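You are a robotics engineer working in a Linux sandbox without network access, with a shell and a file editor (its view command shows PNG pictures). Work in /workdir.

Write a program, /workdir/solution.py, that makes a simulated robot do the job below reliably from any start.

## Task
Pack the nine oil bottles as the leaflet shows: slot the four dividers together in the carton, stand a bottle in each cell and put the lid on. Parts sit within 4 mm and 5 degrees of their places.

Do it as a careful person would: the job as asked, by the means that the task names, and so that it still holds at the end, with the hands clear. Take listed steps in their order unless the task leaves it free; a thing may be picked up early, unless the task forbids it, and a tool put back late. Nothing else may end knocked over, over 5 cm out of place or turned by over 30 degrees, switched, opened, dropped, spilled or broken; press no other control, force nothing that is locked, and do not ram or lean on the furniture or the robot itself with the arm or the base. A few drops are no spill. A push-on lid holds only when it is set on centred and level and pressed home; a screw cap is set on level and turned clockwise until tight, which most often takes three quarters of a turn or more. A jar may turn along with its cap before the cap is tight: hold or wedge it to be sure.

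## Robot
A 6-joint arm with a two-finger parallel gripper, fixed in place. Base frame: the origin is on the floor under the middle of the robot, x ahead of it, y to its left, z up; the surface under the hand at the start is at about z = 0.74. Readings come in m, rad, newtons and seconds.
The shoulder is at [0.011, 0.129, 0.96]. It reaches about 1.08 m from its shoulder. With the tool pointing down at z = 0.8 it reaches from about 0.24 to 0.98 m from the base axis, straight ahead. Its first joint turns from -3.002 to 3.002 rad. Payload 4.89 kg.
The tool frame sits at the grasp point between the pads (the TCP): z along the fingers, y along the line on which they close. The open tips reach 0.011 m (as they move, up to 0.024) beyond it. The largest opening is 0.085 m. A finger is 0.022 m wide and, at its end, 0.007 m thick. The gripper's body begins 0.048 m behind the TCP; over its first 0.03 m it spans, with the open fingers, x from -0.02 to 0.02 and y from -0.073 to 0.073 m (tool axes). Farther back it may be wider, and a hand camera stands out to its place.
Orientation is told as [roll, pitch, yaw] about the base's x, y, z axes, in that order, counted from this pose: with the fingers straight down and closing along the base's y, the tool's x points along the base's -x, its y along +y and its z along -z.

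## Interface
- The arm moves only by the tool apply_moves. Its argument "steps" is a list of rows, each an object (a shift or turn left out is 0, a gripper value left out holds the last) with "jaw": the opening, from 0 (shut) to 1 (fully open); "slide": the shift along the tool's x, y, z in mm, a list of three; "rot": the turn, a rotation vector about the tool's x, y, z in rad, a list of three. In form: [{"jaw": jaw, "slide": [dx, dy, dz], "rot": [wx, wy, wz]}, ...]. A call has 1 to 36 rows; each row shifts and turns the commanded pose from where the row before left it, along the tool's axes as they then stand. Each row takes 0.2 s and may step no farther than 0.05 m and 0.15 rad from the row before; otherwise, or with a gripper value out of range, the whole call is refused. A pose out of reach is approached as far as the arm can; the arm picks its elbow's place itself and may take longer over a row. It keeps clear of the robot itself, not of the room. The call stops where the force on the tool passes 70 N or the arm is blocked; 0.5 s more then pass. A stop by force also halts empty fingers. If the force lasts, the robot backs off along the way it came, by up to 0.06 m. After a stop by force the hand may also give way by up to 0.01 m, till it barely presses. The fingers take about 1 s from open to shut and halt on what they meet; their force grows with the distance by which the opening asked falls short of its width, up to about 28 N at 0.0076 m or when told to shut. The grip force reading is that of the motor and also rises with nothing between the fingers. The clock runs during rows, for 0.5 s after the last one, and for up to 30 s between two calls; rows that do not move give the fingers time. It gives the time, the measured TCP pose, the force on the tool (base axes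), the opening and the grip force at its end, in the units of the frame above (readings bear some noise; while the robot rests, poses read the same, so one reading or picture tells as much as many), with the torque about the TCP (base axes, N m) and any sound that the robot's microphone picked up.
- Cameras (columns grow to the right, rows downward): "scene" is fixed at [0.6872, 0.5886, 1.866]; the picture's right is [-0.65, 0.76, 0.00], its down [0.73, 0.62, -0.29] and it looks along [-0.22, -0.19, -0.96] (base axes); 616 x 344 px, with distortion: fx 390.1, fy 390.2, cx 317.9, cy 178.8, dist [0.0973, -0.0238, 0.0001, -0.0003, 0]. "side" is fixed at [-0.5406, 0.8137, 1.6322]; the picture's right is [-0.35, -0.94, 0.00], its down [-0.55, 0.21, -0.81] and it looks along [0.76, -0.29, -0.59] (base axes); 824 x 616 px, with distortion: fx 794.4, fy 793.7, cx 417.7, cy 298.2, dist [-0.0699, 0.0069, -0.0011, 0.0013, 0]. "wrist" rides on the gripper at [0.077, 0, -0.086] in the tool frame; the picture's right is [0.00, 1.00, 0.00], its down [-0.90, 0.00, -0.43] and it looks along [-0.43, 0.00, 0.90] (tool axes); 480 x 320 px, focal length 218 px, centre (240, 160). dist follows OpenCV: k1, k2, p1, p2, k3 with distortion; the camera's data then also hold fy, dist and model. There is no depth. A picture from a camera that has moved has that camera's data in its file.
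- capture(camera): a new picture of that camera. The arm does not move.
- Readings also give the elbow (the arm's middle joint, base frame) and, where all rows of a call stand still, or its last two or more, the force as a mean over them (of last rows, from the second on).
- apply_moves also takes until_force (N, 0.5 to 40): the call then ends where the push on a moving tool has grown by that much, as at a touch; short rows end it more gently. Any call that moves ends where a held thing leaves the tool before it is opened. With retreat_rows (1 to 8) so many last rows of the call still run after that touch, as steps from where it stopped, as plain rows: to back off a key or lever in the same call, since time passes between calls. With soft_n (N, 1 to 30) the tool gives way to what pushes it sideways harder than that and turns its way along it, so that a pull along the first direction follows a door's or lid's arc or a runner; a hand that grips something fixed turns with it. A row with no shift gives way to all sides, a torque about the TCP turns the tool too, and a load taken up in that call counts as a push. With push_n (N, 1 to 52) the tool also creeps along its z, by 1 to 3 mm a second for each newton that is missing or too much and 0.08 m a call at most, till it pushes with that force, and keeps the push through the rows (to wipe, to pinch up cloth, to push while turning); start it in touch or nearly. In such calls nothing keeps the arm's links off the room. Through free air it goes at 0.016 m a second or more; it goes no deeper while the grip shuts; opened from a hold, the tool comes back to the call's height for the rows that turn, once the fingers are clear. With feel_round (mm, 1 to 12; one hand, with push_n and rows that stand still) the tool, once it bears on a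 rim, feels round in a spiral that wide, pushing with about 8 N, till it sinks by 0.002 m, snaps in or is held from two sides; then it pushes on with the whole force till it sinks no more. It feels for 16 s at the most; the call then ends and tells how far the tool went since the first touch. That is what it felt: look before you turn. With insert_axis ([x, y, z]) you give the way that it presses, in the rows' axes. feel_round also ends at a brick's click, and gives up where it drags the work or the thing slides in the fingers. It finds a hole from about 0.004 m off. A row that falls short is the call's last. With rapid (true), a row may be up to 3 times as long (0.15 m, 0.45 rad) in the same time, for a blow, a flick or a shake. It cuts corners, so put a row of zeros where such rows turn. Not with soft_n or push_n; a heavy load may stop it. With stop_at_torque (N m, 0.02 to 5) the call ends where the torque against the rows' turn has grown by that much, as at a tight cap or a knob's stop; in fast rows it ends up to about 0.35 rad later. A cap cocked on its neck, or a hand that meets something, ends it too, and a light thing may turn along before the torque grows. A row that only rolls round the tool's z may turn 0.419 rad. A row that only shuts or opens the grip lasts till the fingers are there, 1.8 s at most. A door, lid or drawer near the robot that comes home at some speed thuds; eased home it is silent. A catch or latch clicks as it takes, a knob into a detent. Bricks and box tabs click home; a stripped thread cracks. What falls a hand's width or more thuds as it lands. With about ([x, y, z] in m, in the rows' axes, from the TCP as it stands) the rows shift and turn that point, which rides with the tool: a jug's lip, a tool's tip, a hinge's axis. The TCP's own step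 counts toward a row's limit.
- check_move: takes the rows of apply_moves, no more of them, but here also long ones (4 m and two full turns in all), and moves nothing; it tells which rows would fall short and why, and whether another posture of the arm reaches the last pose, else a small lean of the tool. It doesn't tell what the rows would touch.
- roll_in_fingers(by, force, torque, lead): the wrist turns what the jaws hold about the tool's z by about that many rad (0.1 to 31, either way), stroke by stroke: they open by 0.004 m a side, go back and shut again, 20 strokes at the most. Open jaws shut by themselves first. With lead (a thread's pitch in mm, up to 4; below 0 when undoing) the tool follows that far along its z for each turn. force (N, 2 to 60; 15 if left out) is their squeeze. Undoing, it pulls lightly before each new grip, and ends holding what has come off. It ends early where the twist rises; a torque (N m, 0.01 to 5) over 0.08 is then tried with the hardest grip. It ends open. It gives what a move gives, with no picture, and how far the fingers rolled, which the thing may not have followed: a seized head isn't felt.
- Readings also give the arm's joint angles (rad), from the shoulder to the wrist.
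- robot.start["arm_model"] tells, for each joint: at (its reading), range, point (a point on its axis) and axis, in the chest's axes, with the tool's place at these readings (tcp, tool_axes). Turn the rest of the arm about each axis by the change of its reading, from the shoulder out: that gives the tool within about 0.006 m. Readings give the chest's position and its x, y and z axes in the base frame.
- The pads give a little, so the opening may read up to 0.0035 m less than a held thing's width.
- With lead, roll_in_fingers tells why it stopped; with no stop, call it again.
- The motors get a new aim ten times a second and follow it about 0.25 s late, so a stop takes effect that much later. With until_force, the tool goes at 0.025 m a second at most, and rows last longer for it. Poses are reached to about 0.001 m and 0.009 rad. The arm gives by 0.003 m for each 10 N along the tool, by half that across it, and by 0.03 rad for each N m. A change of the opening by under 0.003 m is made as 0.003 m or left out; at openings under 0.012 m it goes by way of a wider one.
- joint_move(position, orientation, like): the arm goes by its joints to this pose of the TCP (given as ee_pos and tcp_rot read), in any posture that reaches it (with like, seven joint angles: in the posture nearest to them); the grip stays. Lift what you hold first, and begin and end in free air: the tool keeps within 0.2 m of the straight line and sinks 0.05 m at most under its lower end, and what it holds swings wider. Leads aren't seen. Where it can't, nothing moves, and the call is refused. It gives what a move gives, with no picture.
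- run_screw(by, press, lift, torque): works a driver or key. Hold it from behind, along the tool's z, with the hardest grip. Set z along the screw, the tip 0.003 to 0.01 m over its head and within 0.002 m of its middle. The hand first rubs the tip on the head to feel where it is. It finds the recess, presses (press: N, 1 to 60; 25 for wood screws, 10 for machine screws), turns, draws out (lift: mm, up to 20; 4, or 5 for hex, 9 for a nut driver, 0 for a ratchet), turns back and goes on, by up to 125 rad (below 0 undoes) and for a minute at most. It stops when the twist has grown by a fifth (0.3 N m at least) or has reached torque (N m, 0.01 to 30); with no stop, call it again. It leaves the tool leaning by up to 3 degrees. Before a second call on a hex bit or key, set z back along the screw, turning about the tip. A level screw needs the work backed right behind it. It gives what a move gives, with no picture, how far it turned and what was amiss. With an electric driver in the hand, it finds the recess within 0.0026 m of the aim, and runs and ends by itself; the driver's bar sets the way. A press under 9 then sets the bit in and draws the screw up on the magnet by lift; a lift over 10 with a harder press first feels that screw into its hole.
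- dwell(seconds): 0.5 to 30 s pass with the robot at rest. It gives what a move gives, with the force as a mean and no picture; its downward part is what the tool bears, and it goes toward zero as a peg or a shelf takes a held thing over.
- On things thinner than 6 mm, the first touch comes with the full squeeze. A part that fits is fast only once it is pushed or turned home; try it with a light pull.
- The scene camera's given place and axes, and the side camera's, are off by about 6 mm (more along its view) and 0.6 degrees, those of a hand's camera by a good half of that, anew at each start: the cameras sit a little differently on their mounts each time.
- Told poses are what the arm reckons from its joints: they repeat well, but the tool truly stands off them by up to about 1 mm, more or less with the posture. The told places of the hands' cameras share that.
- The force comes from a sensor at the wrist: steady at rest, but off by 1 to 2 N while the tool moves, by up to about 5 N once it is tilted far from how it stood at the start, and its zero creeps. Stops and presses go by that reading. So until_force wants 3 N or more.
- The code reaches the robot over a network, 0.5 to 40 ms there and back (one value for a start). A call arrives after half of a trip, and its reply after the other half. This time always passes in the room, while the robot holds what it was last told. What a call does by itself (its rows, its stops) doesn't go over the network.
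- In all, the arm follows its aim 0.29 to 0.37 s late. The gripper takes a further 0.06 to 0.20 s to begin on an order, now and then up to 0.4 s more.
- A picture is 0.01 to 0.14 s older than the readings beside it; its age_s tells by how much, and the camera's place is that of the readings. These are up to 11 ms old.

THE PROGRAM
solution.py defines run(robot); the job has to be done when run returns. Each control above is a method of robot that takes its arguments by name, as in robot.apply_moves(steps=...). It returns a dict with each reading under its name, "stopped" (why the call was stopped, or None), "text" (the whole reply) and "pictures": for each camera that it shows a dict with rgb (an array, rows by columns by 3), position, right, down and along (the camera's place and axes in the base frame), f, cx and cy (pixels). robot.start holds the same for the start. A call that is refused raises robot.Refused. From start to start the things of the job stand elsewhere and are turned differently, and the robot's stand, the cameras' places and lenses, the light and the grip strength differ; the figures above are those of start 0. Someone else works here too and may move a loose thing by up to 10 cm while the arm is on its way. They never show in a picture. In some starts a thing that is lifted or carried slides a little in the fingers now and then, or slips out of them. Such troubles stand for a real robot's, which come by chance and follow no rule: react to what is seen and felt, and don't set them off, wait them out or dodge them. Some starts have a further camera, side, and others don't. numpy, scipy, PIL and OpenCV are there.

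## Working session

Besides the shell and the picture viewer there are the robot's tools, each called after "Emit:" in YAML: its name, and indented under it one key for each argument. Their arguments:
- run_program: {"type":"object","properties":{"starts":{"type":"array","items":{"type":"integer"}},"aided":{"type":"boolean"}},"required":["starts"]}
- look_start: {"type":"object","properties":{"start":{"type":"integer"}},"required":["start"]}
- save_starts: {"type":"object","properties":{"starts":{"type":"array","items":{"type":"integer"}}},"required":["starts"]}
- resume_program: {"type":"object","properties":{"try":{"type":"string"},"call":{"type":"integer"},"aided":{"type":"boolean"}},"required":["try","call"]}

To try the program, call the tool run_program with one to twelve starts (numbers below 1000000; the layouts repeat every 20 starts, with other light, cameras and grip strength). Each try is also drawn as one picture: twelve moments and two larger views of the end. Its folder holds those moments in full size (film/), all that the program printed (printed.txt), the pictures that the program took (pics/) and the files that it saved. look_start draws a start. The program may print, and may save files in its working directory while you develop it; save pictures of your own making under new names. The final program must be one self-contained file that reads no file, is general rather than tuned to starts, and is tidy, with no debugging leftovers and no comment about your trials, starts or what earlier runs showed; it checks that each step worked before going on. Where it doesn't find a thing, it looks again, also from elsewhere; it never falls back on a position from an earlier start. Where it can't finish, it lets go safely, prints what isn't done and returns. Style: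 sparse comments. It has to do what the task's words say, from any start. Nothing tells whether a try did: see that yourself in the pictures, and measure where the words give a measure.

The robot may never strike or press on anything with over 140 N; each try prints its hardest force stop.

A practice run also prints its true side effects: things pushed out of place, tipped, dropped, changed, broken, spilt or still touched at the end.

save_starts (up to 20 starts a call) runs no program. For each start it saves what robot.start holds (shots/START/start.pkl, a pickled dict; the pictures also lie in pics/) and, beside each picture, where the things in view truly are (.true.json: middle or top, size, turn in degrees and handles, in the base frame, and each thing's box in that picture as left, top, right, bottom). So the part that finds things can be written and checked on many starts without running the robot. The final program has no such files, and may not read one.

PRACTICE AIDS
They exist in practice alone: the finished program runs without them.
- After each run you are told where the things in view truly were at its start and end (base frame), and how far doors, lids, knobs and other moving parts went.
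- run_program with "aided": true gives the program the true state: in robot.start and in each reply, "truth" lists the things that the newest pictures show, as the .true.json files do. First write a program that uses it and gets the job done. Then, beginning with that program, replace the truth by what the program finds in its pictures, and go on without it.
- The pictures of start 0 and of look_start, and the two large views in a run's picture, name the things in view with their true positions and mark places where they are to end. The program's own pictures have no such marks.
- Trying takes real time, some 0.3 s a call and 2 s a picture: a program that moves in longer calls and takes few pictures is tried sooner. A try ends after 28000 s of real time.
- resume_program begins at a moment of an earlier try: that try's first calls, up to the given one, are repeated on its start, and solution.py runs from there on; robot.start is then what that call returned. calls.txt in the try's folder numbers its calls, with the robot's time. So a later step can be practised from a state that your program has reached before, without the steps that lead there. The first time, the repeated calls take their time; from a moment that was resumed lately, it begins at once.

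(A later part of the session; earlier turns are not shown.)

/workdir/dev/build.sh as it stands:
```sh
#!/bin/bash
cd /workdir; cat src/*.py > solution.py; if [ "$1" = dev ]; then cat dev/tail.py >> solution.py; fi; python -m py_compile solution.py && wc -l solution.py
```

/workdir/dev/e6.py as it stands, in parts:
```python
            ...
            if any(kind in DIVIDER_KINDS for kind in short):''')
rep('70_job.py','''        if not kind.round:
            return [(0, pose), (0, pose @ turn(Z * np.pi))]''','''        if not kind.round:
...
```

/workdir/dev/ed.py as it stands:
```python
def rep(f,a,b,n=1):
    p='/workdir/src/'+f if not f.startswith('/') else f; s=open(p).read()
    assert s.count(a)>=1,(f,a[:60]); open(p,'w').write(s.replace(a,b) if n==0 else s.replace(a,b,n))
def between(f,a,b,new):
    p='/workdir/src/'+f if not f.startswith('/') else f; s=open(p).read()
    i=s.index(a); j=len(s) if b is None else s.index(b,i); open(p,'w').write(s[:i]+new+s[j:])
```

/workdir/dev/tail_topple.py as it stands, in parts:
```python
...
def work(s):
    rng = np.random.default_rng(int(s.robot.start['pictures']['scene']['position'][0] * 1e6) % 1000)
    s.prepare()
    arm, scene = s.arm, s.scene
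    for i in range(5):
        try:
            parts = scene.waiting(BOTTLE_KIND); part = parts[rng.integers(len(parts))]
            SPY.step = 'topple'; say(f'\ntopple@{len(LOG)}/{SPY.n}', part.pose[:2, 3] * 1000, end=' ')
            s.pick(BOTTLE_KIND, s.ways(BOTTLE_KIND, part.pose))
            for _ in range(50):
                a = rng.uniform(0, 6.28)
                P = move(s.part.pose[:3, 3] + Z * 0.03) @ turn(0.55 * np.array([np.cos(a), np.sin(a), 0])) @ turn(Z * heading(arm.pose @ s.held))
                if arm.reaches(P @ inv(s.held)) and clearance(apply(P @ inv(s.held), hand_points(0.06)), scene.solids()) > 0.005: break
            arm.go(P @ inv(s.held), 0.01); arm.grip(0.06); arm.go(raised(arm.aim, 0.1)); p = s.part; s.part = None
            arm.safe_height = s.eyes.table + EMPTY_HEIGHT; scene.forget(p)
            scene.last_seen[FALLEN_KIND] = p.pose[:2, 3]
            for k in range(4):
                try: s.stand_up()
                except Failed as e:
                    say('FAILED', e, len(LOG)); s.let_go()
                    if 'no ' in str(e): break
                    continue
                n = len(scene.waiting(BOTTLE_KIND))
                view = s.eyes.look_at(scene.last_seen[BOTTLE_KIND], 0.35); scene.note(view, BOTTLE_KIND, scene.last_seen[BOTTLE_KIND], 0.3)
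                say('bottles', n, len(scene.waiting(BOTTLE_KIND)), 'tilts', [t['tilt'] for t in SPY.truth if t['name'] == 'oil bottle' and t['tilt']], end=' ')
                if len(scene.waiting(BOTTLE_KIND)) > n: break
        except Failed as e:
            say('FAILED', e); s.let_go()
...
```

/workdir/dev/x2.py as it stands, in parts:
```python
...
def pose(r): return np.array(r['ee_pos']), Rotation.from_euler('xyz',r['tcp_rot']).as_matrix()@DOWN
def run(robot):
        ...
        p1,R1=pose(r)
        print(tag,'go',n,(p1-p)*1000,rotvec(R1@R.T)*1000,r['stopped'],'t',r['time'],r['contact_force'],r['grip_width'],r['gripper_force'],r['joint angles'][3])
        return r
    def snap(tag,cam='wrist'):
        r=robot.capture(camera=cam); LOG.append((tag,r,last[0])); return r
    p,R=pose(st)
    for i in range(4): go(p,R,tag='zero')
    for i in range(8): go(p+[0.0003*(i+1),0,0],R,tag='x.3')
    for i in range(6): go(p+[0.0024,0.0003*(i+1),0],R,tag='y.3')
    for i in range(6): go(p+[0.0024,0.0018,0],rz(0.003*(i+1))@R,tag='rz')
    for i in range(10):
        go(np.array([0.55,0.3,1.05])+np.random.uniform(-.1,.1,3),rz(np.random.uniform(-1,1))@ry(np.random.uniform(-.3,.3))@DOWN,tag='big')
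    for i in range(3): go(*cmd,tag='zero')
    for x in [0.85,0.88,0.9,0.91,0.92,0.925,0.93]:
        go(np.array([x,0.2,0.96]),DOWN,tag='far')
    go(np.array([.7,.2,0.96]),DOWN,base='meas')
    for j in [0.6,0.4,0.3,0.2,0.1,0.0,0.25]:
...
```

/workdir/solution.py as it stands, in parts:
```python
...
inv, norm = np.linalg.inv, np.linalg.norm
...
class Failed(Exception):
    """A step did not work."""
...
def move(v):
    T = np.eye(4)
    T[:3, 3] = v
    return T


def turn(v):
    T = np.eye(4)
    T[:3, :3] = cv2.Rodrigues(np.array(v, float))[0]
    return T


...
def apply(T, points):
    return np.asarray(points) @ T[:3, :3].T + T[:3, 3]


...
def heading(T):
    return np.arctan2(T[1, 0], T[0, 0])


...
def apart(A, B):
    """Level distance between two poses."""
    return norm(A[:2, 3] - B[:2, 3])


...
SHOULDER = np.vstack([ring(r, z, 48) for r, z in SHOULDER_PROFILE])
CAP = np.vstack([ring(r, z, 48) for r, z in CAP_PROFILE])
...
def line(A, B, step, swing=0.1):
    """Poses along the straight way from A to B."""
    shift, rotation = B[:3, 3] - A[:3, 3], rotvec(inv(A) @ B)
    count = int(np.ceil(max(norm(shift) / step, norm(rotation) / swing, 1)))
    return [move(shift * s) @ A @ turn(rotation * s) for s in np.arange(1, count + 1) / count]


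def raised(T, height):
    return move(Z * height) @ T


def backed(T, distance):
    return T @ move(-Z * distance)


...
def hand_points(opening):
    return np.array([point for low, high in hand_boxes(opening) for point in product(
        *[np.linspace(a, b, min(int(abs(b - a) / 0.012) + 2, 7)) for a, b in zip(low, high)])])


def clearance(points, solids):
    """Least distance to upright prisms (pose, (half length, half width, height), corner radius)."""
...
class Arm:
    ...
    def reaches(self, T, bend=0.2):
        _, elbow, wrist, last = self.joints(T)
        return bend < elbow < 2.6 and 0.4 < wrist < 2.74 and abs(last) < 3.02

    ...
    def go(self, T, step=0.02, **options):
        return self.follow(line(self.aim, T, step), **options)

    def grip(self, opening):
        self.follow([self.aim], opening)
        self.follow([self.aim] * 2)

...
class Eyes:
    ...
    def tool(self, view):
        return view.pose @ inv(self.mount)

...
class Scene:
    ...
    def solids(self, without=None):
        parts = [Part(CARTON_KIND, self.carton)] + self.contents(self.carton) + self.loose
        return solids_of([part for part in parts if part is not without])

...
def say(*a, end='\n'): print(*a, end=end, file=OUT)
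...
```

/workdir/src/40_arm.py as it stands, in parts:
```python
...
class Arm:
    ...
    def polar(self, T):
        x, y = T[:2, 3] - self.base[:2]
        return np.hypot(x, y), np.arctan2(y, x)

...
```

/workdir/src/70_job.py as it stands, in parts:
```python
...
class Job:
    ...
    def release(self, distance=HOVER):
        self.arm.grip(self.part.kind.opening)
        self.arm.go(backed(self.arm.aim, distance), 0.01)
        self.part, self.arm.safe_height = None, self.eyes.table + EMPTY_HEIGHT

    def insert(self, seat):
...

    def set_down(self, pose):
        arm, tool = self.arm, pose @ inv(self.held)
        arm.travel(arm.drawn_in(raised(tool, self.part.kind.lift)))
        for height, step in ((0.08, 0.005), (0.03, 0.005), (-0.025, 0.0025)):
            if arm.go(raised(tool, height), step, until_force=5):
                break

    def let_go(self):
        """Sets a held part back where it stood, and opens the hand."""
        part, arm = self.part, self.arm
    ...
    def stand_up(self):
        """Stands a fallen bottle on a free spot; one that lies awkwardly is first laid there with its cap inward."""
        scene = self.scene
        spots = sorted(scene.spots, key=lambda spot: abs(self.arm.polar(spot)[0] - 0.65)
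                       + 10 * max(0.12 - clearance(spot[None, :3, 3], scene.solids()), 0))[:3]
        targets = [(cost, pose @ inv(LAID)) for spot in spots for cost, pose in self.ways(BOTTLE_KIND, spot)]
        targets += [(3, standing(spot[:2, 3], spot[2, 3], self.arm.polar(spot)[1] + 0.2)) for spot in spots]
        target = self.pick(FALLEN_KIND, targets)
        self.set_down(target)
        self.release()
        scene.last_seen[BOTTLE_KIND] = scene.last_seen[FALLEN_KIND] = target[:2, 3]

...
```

Emit:
run_program:
  starts: [73,65]
  aided: true

```text
start 73: the program ran to its end; ended at 308 s after 188 calls; force stops 0; side effects: none; picture: runs/019_start73/film.png
truly, at the start (base frame, m): bottle carton middle [0.674, 0.476, 0.776], turned -53.0 degrees; long divider middle [0.686, 0.178, 0.778], turned -39.0 degrees; cross divider middle [0.729, 0.23, 0.778], turned -39.0 degrees; long divider middle [0.708, 0.204, 0.778], turned -39.0 degrees; cross divider middle [0.751, 0.257, 0.778], turned -39.0 degrees; oil bottle middle [0.478, 0.425, 0.794], turned -131.0 degrees; oil bottle middle [0.273, 0.729, 0.794], turned 127.0 degrees; oil bottle middle [0.337, 0.681, 0.794], turned 111.0 degrees; oil bottle middle [0.546, 0.312, 0.794], turned 107.0 degrees; oil bottle middle [0.476, 0.671, 0.794], turned 54.0 degrees; oil bottle middle [0.495, 0.749, 0.794], turned -40.0 degrees; oil bottle middle [0.475, 0.554, 0.794], turned 131.0 degrees; oil bottle middle [0.37, 0.489, 0.794], turned 74.0 degrees; oil bottle middle [0.597, 0.634, 0.794], turned -82.0 degrees; carton lid middle [0.973, 0.325, 0.789], turned -44.0 degrees
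truly, at the end (base frame, m): bottle carton middle [0.674, 0.476, 0.776], turned -53.0 degrees; long divider middle [0.686, 0.178, 0.778], turned -39.0 degrees; cross divider middle [0.729, 0.23, 0.778], turned -39.0 degrees; long divider middle [0.708, 0.204, 0.778], turned -39.0 degrees; cross divider middle [0.751, 0.257, 0.778], turned -39.0 degrees; oil bottle middle [0.478, 0.425, 0.794], turned -131.0 degrees; oil bottle middle [0.273, 0.729, 0.794], turned 127.0 degrees; oil bottle middle [0.337, 0.681, 0.794], turned 111.0 degrees; oil bottle middle [0.546, 0.312, 0.794], turned 107.0 degrees; oil bottle middle [0.498, 0.652, 0.794], turned 57.0 degrees; oil bottle middle [0.494, 0.745, 0.794], turned -39.0 degrees; oil bottle middle [0.475, 0.554, 0.794], turned 131.0 degrees; oil bottle middle [0.382, 0.49, 0.794], turned 73.0 degrees; oil bottle middle [0.6, 0.631, 0.794], turned -79.0 degrees; carton lid middle [0.973, 0.325, 0.789], turned -44.0 degrees
Done: the dividers and the nine bottles are in the carton, and the lid is on.

start 65: the program ran to its end; ended at 388 s after 233 calls; force stops 0; side effects: none; picture: runs/019_start65/film.png
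truly, at the start (base frame, m): bottle carton middle [0.592, 0.341, 0.776], turned -108.0 degrees; long divider middle [0.75, 0.061, 0.778], turned -18.0 degrees; cross divider middle [0.771, 0.126, 0.778], turned -18.0 degrees; long divider middle [0.761, 0.093, 0.778], turned -18.0 degrees; cross divider middle [0.782, 0.158, 0.778], turned -18.0 degrees; oil bottle middle [0.431, 0.487, 0.794], turned 172.0 degrees; oil bottle middle [0.346, 0.605, 0.794], turned 30.0 degrees; oil bottle middle [0.379, 0.396, 0.794], turned -176.0 degrees; oil bottle middle [0.48, 0.572, 0.794], turned -13.0 degrees; oil bottle middle [0.618, 0.592, 0.794], turned 45.0 degrees; oil bottle middle [0.539, 0.652, 0.794], turned 166.0 degrees; oil bottle middle [0.73, 0.458, 0.794], turned -116.0 degrees; oil bottle middle [0.563, 0.793, 0.794], turned 75.0 degrees; oil bottle middle [0.237, 0.608, 0.794], turned 99.0 degrees; carton lid middle [0.966, 0.274, 0.789], turned -118.0 degrees
truly, at the end (base frame, m): bottle carton middle [0.592, 0.341, 0.776], turned -108.0 degrees; long divider middle [0.75, 0.061, 0.778], turned -18.0 degrees; cross divider middle [0.771, 0.126, 0.778], turned -18.0 degrees; long divider middle [0.761, 0.093, 0.778], turned -18.0 degrees; cross divider middle [0.782, 0.158, 0.778], turned -18.0 degrees; oil bottle middle [0.431, 0.487, 0.794], turned 172.0 degrees; oil bottle middle [0.346, 0.607, 0.794], turned 28.0 degrees; oil bottle middle [0.38, 0.399, 0.794], turned -175.0 degrees; oil bottle middle [0.473, 0.582, 0.794], turned -10.0 degrees; oil bottle middle [0.633, 0.582, 0.794], turned 46.0 degrees; oil bottle middle [0.539, 0.652, 0.794], turned 166.0 degrees; oil bottle middle [0.73, 0.458, 0.794], turned -116.0 degrees; oil bottle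 middle [0.346, 0.605, 0.87], turned -13.0 degrees; oil bottle middle [0.237, 0.608, 0.794], turned 99.0 degrees; carton lid middle [0.966, 0.274, 0.789], turned -118.0 degrees
Done: the dividers and the nine bottles are in the carton, and the lid is on.
```

```bash
cd /workdir && cut -c1-400 runs/019_start65/out.txt; cat runs/019_start65/printed.txt | tail -5; tail -12 runs/019_start65/calls.txt | cut -c1-200
```

```text
cal0.88 [ 2.3 -0.6  5.4] [ 1.3 13.9  0.4] 0.7398 stand0.95 stand1.09 survey {'bo': 9, 'lo': 2, 'cr': 2, 'li': 1} 
topple@10/33 [480.3 571.3] c0.0/20 bo1.00[ 1  0 -1] bo0.91[0 0 0] H0.48[ 0 -1  0] 
up@13/49 survey {'bo': 9, 'lo': 2, 'cr': 2, 'li': 1, 'fa': 1} c0.4/30 fa0.00! survey {'bo': 9, 'lo': 2, 'cr': 2, 'li': 1} FAILED no fallen bottle was found 24

topple@24/84 [378.5 394.9] c0.0/20 bo1.00[ 1 -1  0] bo0.86[ 1 -1  0] H0.91[0 0 0] 
up@27/100 survey {'bo': 9, 'lo': 2, 'cr': 2, 'li': 1} FAILED no fallen bottle was found 33

topple@33/118 [562.9 793.8] c0.0/20 bo1.00[ 0 -1 -1] bo0.91[ 0 -1 -1]   <call 128 STOP stopped in row 10: the held thing left the tool; the commanded pose is now the measured one [0.5623, 0.7921, 0.9379] 0.0 [] >
FAILED the bottle slipped out of the fingers

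topple@35/131 [619.1 591. ] c0.0/20 bo0.98[ 1  0 -1] bo0.90[1 0 0] H0.82[ 0  0 -1] 
up@38/147 survey {'bo': 8, 'lo': 2, 'cr': 2, 'li': 1} FAILED no fallen bottle was found 44

topple@44/165 [345.4 605.7] c0.0/20 bo1.00[ 0 -1 -1] bo0.88[ 0 -1 -1] H0.82[ 0 -1  0] 
up@47/181 survey {'bo': 8, 'lo': 2, 'cr': 2, 'li': 1, 'fa': 1} c4.6/30 fa0.58[0 0 0]t90 fa0.38[-1  0  0]t90 bottles 8 8 tilts [90] 
up@55/215 survey {'bo': 8, 'lo': 2, 'cr': 2, 'li': 1} FAILED no fallen bottle was found 61

end 387.8 cpu 28
Done: the dividers and the nine bottles are in the carton, and the lid is on.
222 372.3 s apply_moves
223 373.1 s apply_moves
224 373.1 s capture
225 377.8 s apply_moves
226 378.6 s apply_moves
227 378.6 s capture
228 382.6 s apply_moves
229 383.4 s apply_moves
230 383.4 s capture
231 387.0 s apply_moves
232 387.8 s apply_moves
233 387.8 s capture
```

View /workdir/runs/019_start65/film.png

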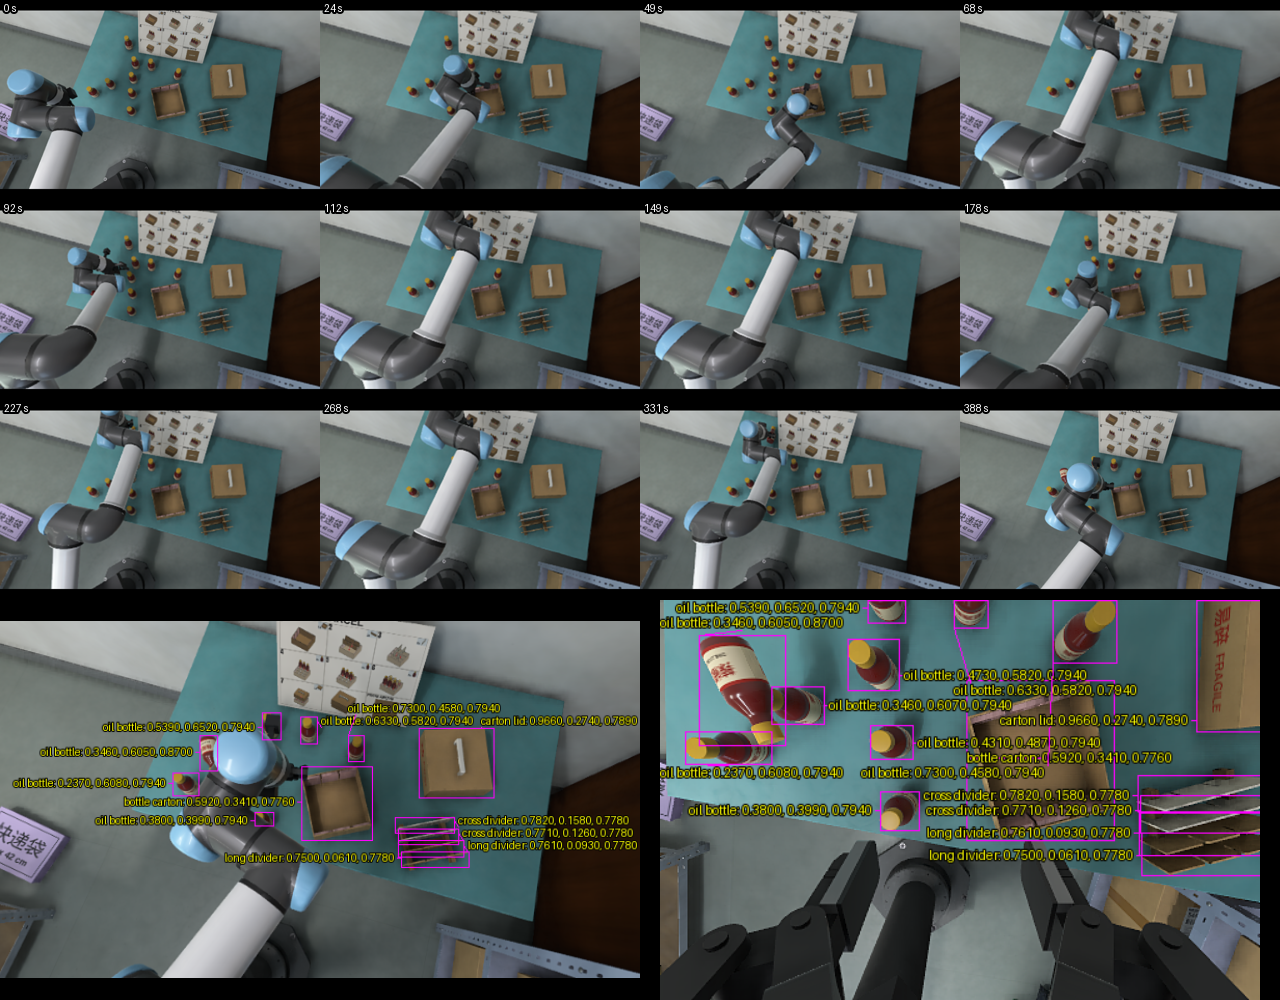

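```bash
cd /workdir && python - <<'E'
import sys; sys.path.insert(0,'dev')
from ed import rep
T='/workdir/dev/tail_topple.py'
rep(T, "P = move(s.part.pose[:3, 3] + Z * 0.03) @ turn(0.55 * np.array([np.cos(a), np.sin(a), 0])) @ turn(Z * heading(arm.pose @ s.held))",
 "P = move(s.part.pose[:3, 3] + Z * 0.04) @ turn(1.25 * np.array([np.cos(a), np.sin(a), 0])) @ turn(Z * heading(arm.pose @ s.held))")
rep(T, "if arm.reaches(P @ inv(s.held)) and clearance(apply(P @ inv(s.held), hand_points(0.06)), scene.solids()) > 0.005: break\n            arm.go(P @ inv(s.held), 0.01); arm.grip(0.06); arm.go(raised(arm.aim, 0.1));",
 """T = P @ inv(s.held); h = np.r_[apply(T, hand_points(0.06)), apply(P, np.r_[CAP, SHOULDER]), apply(backed(T, 0.15), hand_points(0.06))]
                if all(arm.reaches(Q) for Q in line(arm.aim, raised(T, 0.13), 0.02) + [T]) and h[:, 2].min() > s.eyes.table + 0.008 and clearance(h, scene.solids()) > 0.01: break
            else:
                say('no way'); s.let_go(); continue
            A = arm.aim; arm.go(raised(T, 0.13), 0.02); arm.go(T, 0.01, until_force=5); arm.grip(0.06); arm.go(raised(arm.aim, 0.16)); arm.go(raised(A, 0.02));""")
rep(T, "range(50)", "range(200)")
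rep(T, "range(5):", "range(6):")
rep('70_job.py', '''            if arm.go(raised(tool, height), step, until_force=5):
                break

    def let_go''', '''            if arm.go(raised(tool, height), step, until_force=5):
                break
        return arm.pose[2, 3] < tool[2, 3] + 0.025

    def let_go''')
rep('70_job.py', '''    def set_down(self, pose):
''', '''    def set_down(self, pose):
        """Lowers the held part to a pose on the table. Returns whether it got there."""
''')
rep('70_job.py', '''        self.set_down(target)
        self.release()
''', '''        if not self.set_down(target):
            scene.spots = [spot for spot in scene.spots if apart(spot, target) > 0.06]
            raise Failed("the spot for the fallen bottle is taken")
        self.release()
''')
E
dev/build.sh dev && cat dev/tail_topple.py >> solution.py && python -m py_compile solution.py && tail -32 solution.py | head -20
```

```text
1441 solution.py
def work(s):
    rng = np.random.default_rng(int(s.robot.start['pictures']['scene']['position'][0] * 1e6) % 1000)
    s.prepare()
    arm, scene = s.arm, s.scene
    for i in range(6):
        try:
            parts = scene.waiting(BOTTLE_KIND); part = parts[rng.integers(len(parts))]
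            SPY.step = 'topple'; say(f'\ntopple@{len(LOG)}/{SPY.n}', part.pose[:2, 3] * 1000, end=' ')
            s.pick(BOTTLE_KIND, s.ways(BOTTLE_KIND, part.pose))
            for _ in range(200):
                a = rng.uniform(0, 6.28)
                P = move(s.part.pose[:3, 3] + Z * 0.04) @ turn(1.25 * np.array([np.cos(a), np.sin(a), 0])) @ turn(Z * heading(arm.pose @ s.held))
                T = P @ inv(s.held); h = np.r_[apply(T, hand_points(0.06)), apply(P, np.r_[CAP, SHOULDER]), apply(backed(T, 0.15), hand_points(0.06))]
                if all(arm.reaches(Q) for Q in line(arm.aim, raised(T, 0.13), 0.02) + [T]) and h[:, 2].min() > s.eyes.table + 0.008 and clearance(h, scene.solids()) > 0.01: break
            else:
                say('no way'); s.let_go(); continue
            A = arm.aim; arm.go(raised(T, 0.13), 0.02); arm.go(T, 0.01, until_force=5); arm.grip(0.06); arm.go(raised(arm.aim, 0.16)); arm.go(raised(A, 0.02)); p = s.part; s.part = None
            arm.safe_height = s.eyes.table + EMPTY_HEIGHT; scene.forget(p)
            scene.last_seen[FALLEN_KIND] = p.pose[:2, 3]
            for k in range(4):
```

Emit:
run_program:
  starts: [73,66]
  aided: true

```text
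start 73: the program ran to its end; ended at 301 s after 170 calls; force stops 0; side effects: none; picture: runs/020_start73/film.png
truly, at the start (base frame, m): bottle carton middle [0.674, 0.476, 0.776], turned -53.0 degrees; long divider middle [0.686, 0.178, 0.778], turned -39.0 degrees; cross divider middle [0.729, 0.23, 0.778], turned -39.0 degrees; long divider middle [0.708, 0.204, 0.778], turned -39.0 degrees; cross divider middle [0.751, 0.257, 0.778], turned -39.0 degrees; oil bottle middle [0.478, 0.425, 0.794], turned -131.0 degrees; oil bottle middle [0.273, 0.729, 0.794], turned 127.0 degrees; oil bottle middle [0.337, 0.681, 0.794], turned 111.0 degrees; oil bottle middle [0.546, 0.312, 0.794], turned 107.0 degrees; oil bottle middle [0.476, 0.671, 0.794], turned 54.0 degrees; oil bottle middle [0.495, 0.749, 0.794], turned -40.0 degrees; oil bottle middle [0.475, 0.554, 0.794], turned 131.0 degrees; oil bottle middle [0.37, 0.489, 0.794], turned 74.0 degrees; oil bottle middle [0.597, 0.634, 0.794], turned -82.0 degrees; carton lid middle [0.973, 0.325, 0.789], turned -44.0 degrees
truly, at the end (base frame, m): bottle carton middle [0.674, 0.476, 0.776], turned -53.0 degrees; long divider middle [0.686, 0.178, 0.778], turned -39.0 degrees; cross divider middle [0.729, 0.23, 0.778], turned -39.0 degrees; long divider middle [0.708, 0.204, 0.778], turned -39.0 degrees; cross divider middle [0.751, 0.257, 0.778], turned -39.0 degrees; oil bottle middle [0.478, 0.425, 0.794], turned -131.0 degrees; oil bottle middle [0.273, 0.729, 0.794], turned 127.0 degrees; oil bottle middle [0.337, 0.681, 0.794], turned 111.0 degrees; oil bottle middle [0.546, 0.312, 0.794], turned 107.0 degrees; oil bottle middle [0.476, 0.672, 0.794], turned 56.0 degrees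; oil bottle middle [0.495, 0.751, 0.794], turned -40.0 degrees; oil bottle middle [0.432, 0.552, 0.794], turned 66.0 degrees; oil bottle middle [0.37, 0.49, 0.794], turned -61.0 degrees; oil bottle middle [0.596, 0.633, 0.794], turned -82.0 degrees; carton lid middle [0.973, 0.325, 0.789], turned -44.0 degrees; leaflet middle [0.824, 0.718, 0.873], turned -45.0 degrees
Done: the dividers and the nine bottles are in the carton, and the lid is on.

start 66: the program ran to its end; ended at 476 s after 253 calls; force stops 0; side effects: oil bottle3 broken; picture: runs/020_start66/film.png
truly, at the start (base frame, m): bottle carton middle [0.725, 0.295, 0.776], turned -145.0 degrees; long divider middle [0.745, 0.008, 0.778], turned -48.0 degrees; cross divider middle [0.796, 0.054, 0.778], turned -48.0 degrees; long divider middle [0.771, 0.031, 0.778], turned -48.0 degrees; cross divider middle [0.821, 0.076, 0.778], turned -48.0 degrees; oil bottle middle [0.445, 0.631, 0.794], turned 50.0 degrees; oil bottle middle [0.484, 0.303, 0.794], turned -148.0 degrees; oil bottle middle [0.437, 0.401, 0.794], turned 105.0 degrees; oil bottle middle [0.344, 0.438, 0.794], turned -159.0 degrees; oil bottle middle [0.479, 0.477, 0.794], turned -144.0 degrees; oil bottle middle [0.401, 0.517, 0.794], turned -117.0 degrees; oil bottle middle [0.591, 0.518, 0.794], turned 44.0 degrees; oil bottle middle [0.622, 0.577, 0.794], turned 135.0 degrees; oil bottle middle [0.523, 0.559, 0.794], turned 99.0 degrees; carton lid middle [1.048, 0.264, 0.789], turned -51.0 degrees
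truly, at the end (base frame, m): bottle carton middle [0.725, 0.295, 0.776], turned -145.0 degrees; long divider middle [0.745, 0.008, 0.778], turned -48.0 degrees; cross divider middle [0.796, 0.054, 0.778], turned -48.0 degrees; long divider middle [0.771, 0.031, 0.778], turned -48.0 degrees; cross divider middle [0.821, 0.076, 0.778], turned -48.0 degrees; oil bottle middle [0.445, 0.631, 0.794], turned 50.0 degrees; oil bottle middle [0.483, 0.302, 0.794], turned -54.0 degrees; oil bottle middle [0.437, 0.401, 0.794], turned 105.0 degrees; oil bottle middle [-3.712, -14.739, -60.009], turned 166.0 degrees; oil bottle middle [0.479, 0.477, 0.794], turned -144.0 degrees; oil bottle middle [0.402, 0.516, 0.794], turned 6.0 degrees; oil bottle middle [0.591, 0.518, 0.794], turned 44.0 degrees; oil bottle middle [0.342, 0.436, 0.794], turned -171.0 degrees; oil bottle middle [0.523, 0.559, 0.794], turned 99.0 degrees; carton lid middle [1.048, 0.264, 0.789], turned -51.0 degrees
Done: the dividers and the nine bottles are in the carton, and the lid is on.
```

```bash
cd /workdir && for d in runs/020_*; do echo $d; sed -e "s/survey {[^}]*'fa'[^}]*}/SF/g; s/survey {[^}]*}/S/g" $d/out.txt | cut -c1-400; done
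```

```text
runs/020_start66
cal0.82 [-4.8 -1.9 -3.8] [5.6 0.7 0.8] 0.7404 stand0.99 stand1.10 S 
topple@10/33 [485.3 302.3] c0.0/20 bo1.00[0 0 0] bo0.94[1 1 0]   <call 43 STOP stopped in row 12: the held thing left the tool; the commanded pose is now the measured one [0.4827, 0.3009, 0.97] 0.0 [] >
FAILED the bottle slipped out of the fingers

topple@12/46 [592.  518.7] c0.0/20 bo0.97[-1  0  0] bo0.88[0 1 0] H0.79[ 0  1 -1] no way

topple@15/65 [343.4 436.8] c0.0/20 bo1.00[0 0 0] bo0.77[0 0 0] H0.88[0 1 1]   <call 82 STOP None [0.2485, 0.4534, 0.9726] 0.0603 ['heard: crash'] >

up@18/83 SF c0.3/30 fa0.73[0 0 0]t90 fa0.74[-1  0  1]t90   <call 107 STOP None [0.4479, 0.2688, 0.8094] 0.064 ["out of reach, approached as far as the arm can: row 7 (row 7: the arm would meet the robot's body; short by 0.009 m and 0.0 rad)"] >
bottles 7 8 tilts [100] 
topple@23/110 [483.  301.9] c0.0/20 bo1.00[1 1 0] bo0.80[1 1 0] H0.00! 
up@26/128 SF c0.5/30 fa0.78[-1  0  0]t90 fa0.74[-1  0  0]t90   <call 150 STOP None [0.4485, 0.269, 0.8091] 0.064 ["out of reach, approached as far as the arm can: row 6 (row 6: the arm would meet the robot's body; short by 0.01 m and 0.0 rad)"] >
bottles 7 8 tilts [100] 
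topple@31/153 [622.9 577.7] c0.0/20 bo1.00[0 1 0] bo0.79[0 0 0] H0.02! 
up@34/171 SF c0.3/30 fa0.70[0 1 0]t90 c0.3/30 fa0.67[0 1 0]t90 c0.3/30 fa0.70[0 1 0]t90 fa0.75[-1  1  1]t90   <call 205 STOP None [0.321, 0.3866, 0.8108] 0.0645 ["out of reach, approached as far as the arm can: row 7 (row 7: the arm would meet the robot's body; short by 0.006 m and 0.0 rad)"] >
bottles 7 8 tilts [100] 
topple@41/208 [401.9 517.9] c0.0/20 bo1.00[0 1 0] bo0.75[-1  1  0] H0.00! 
up@44/226 SF c1.0/30 fa0.70[0 1 0]t90 fa0.82[0 1 0]t90 bottles 7 8 tilts [100] 
end 475.6 cpu 13
runs/020_start73
cal0.92 [-1.   1.7 -3.3] [-2.7 -2.  -3.1] 0.7397 stand0.97 stand1.11 S 
topple@10/33 [370.7 488.4] c0.0/20 bo1.00[ 0  0 -1] bo0.85[ 0  0 -1] H0.76[ 0 -1  0] 
up@13/51 SF c0.3/30 fa0.92[ 0  0 -1]t90 fa0.71[-1  0  0]t90 bottles 8 9 tilts [] 
topple@18/76 [599.2 633.1] c0.0/20 bo1.00[ 0  0 -1] bo0.94[0 0 0] H0.85[0 0 0] no way

topple@21/95 [494.  749.4] c0.0/20 bo1.00[ 1 -1 -1] bo0.91[ 1 -1  0] H0.51[ 0  0 -1] no way

topple@24/114 [475.  670.8] c0.0/20 bo1.00[ 0 -1  0] bo0.94[ 0 -1  0] H0.74[ 1 -1 -2] no way

topple@27/133 [474.3 553.1] c0.0/20 bo1.00[ 1  0 -1] bo0.93[1 0 0] H0.70[ 1 -1  0]   <call 147 STOP stopped in row 12: the arm was blocked (forearm on something outside); the commanded pose is now the measured one [0.3749, 0.5725, 0.8467] 0.0267 [] >

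up@30/151 FAILED no grip takes the fallen bottle to its place 30

topple@30/151 [597.5 633.5] c0.0/20 bo1.00[ 0  0 -1] bo0.96[ 0 -1  0] H0.79[ 1  0 -1] no way

end 301.2 cpu 10
```

```bash
cd /workdir && python - <<'E'
import sys; sys.path.insert(0,'dev')
from ed import rep
rep('70_job.py', "abs(self.arm.polar(spot)[0] - 0.65)", "abs(self.arm.polar(spot)[0] - 0.74)")
E
dev/build.sh dev
```

```text
1441 solution.py
```

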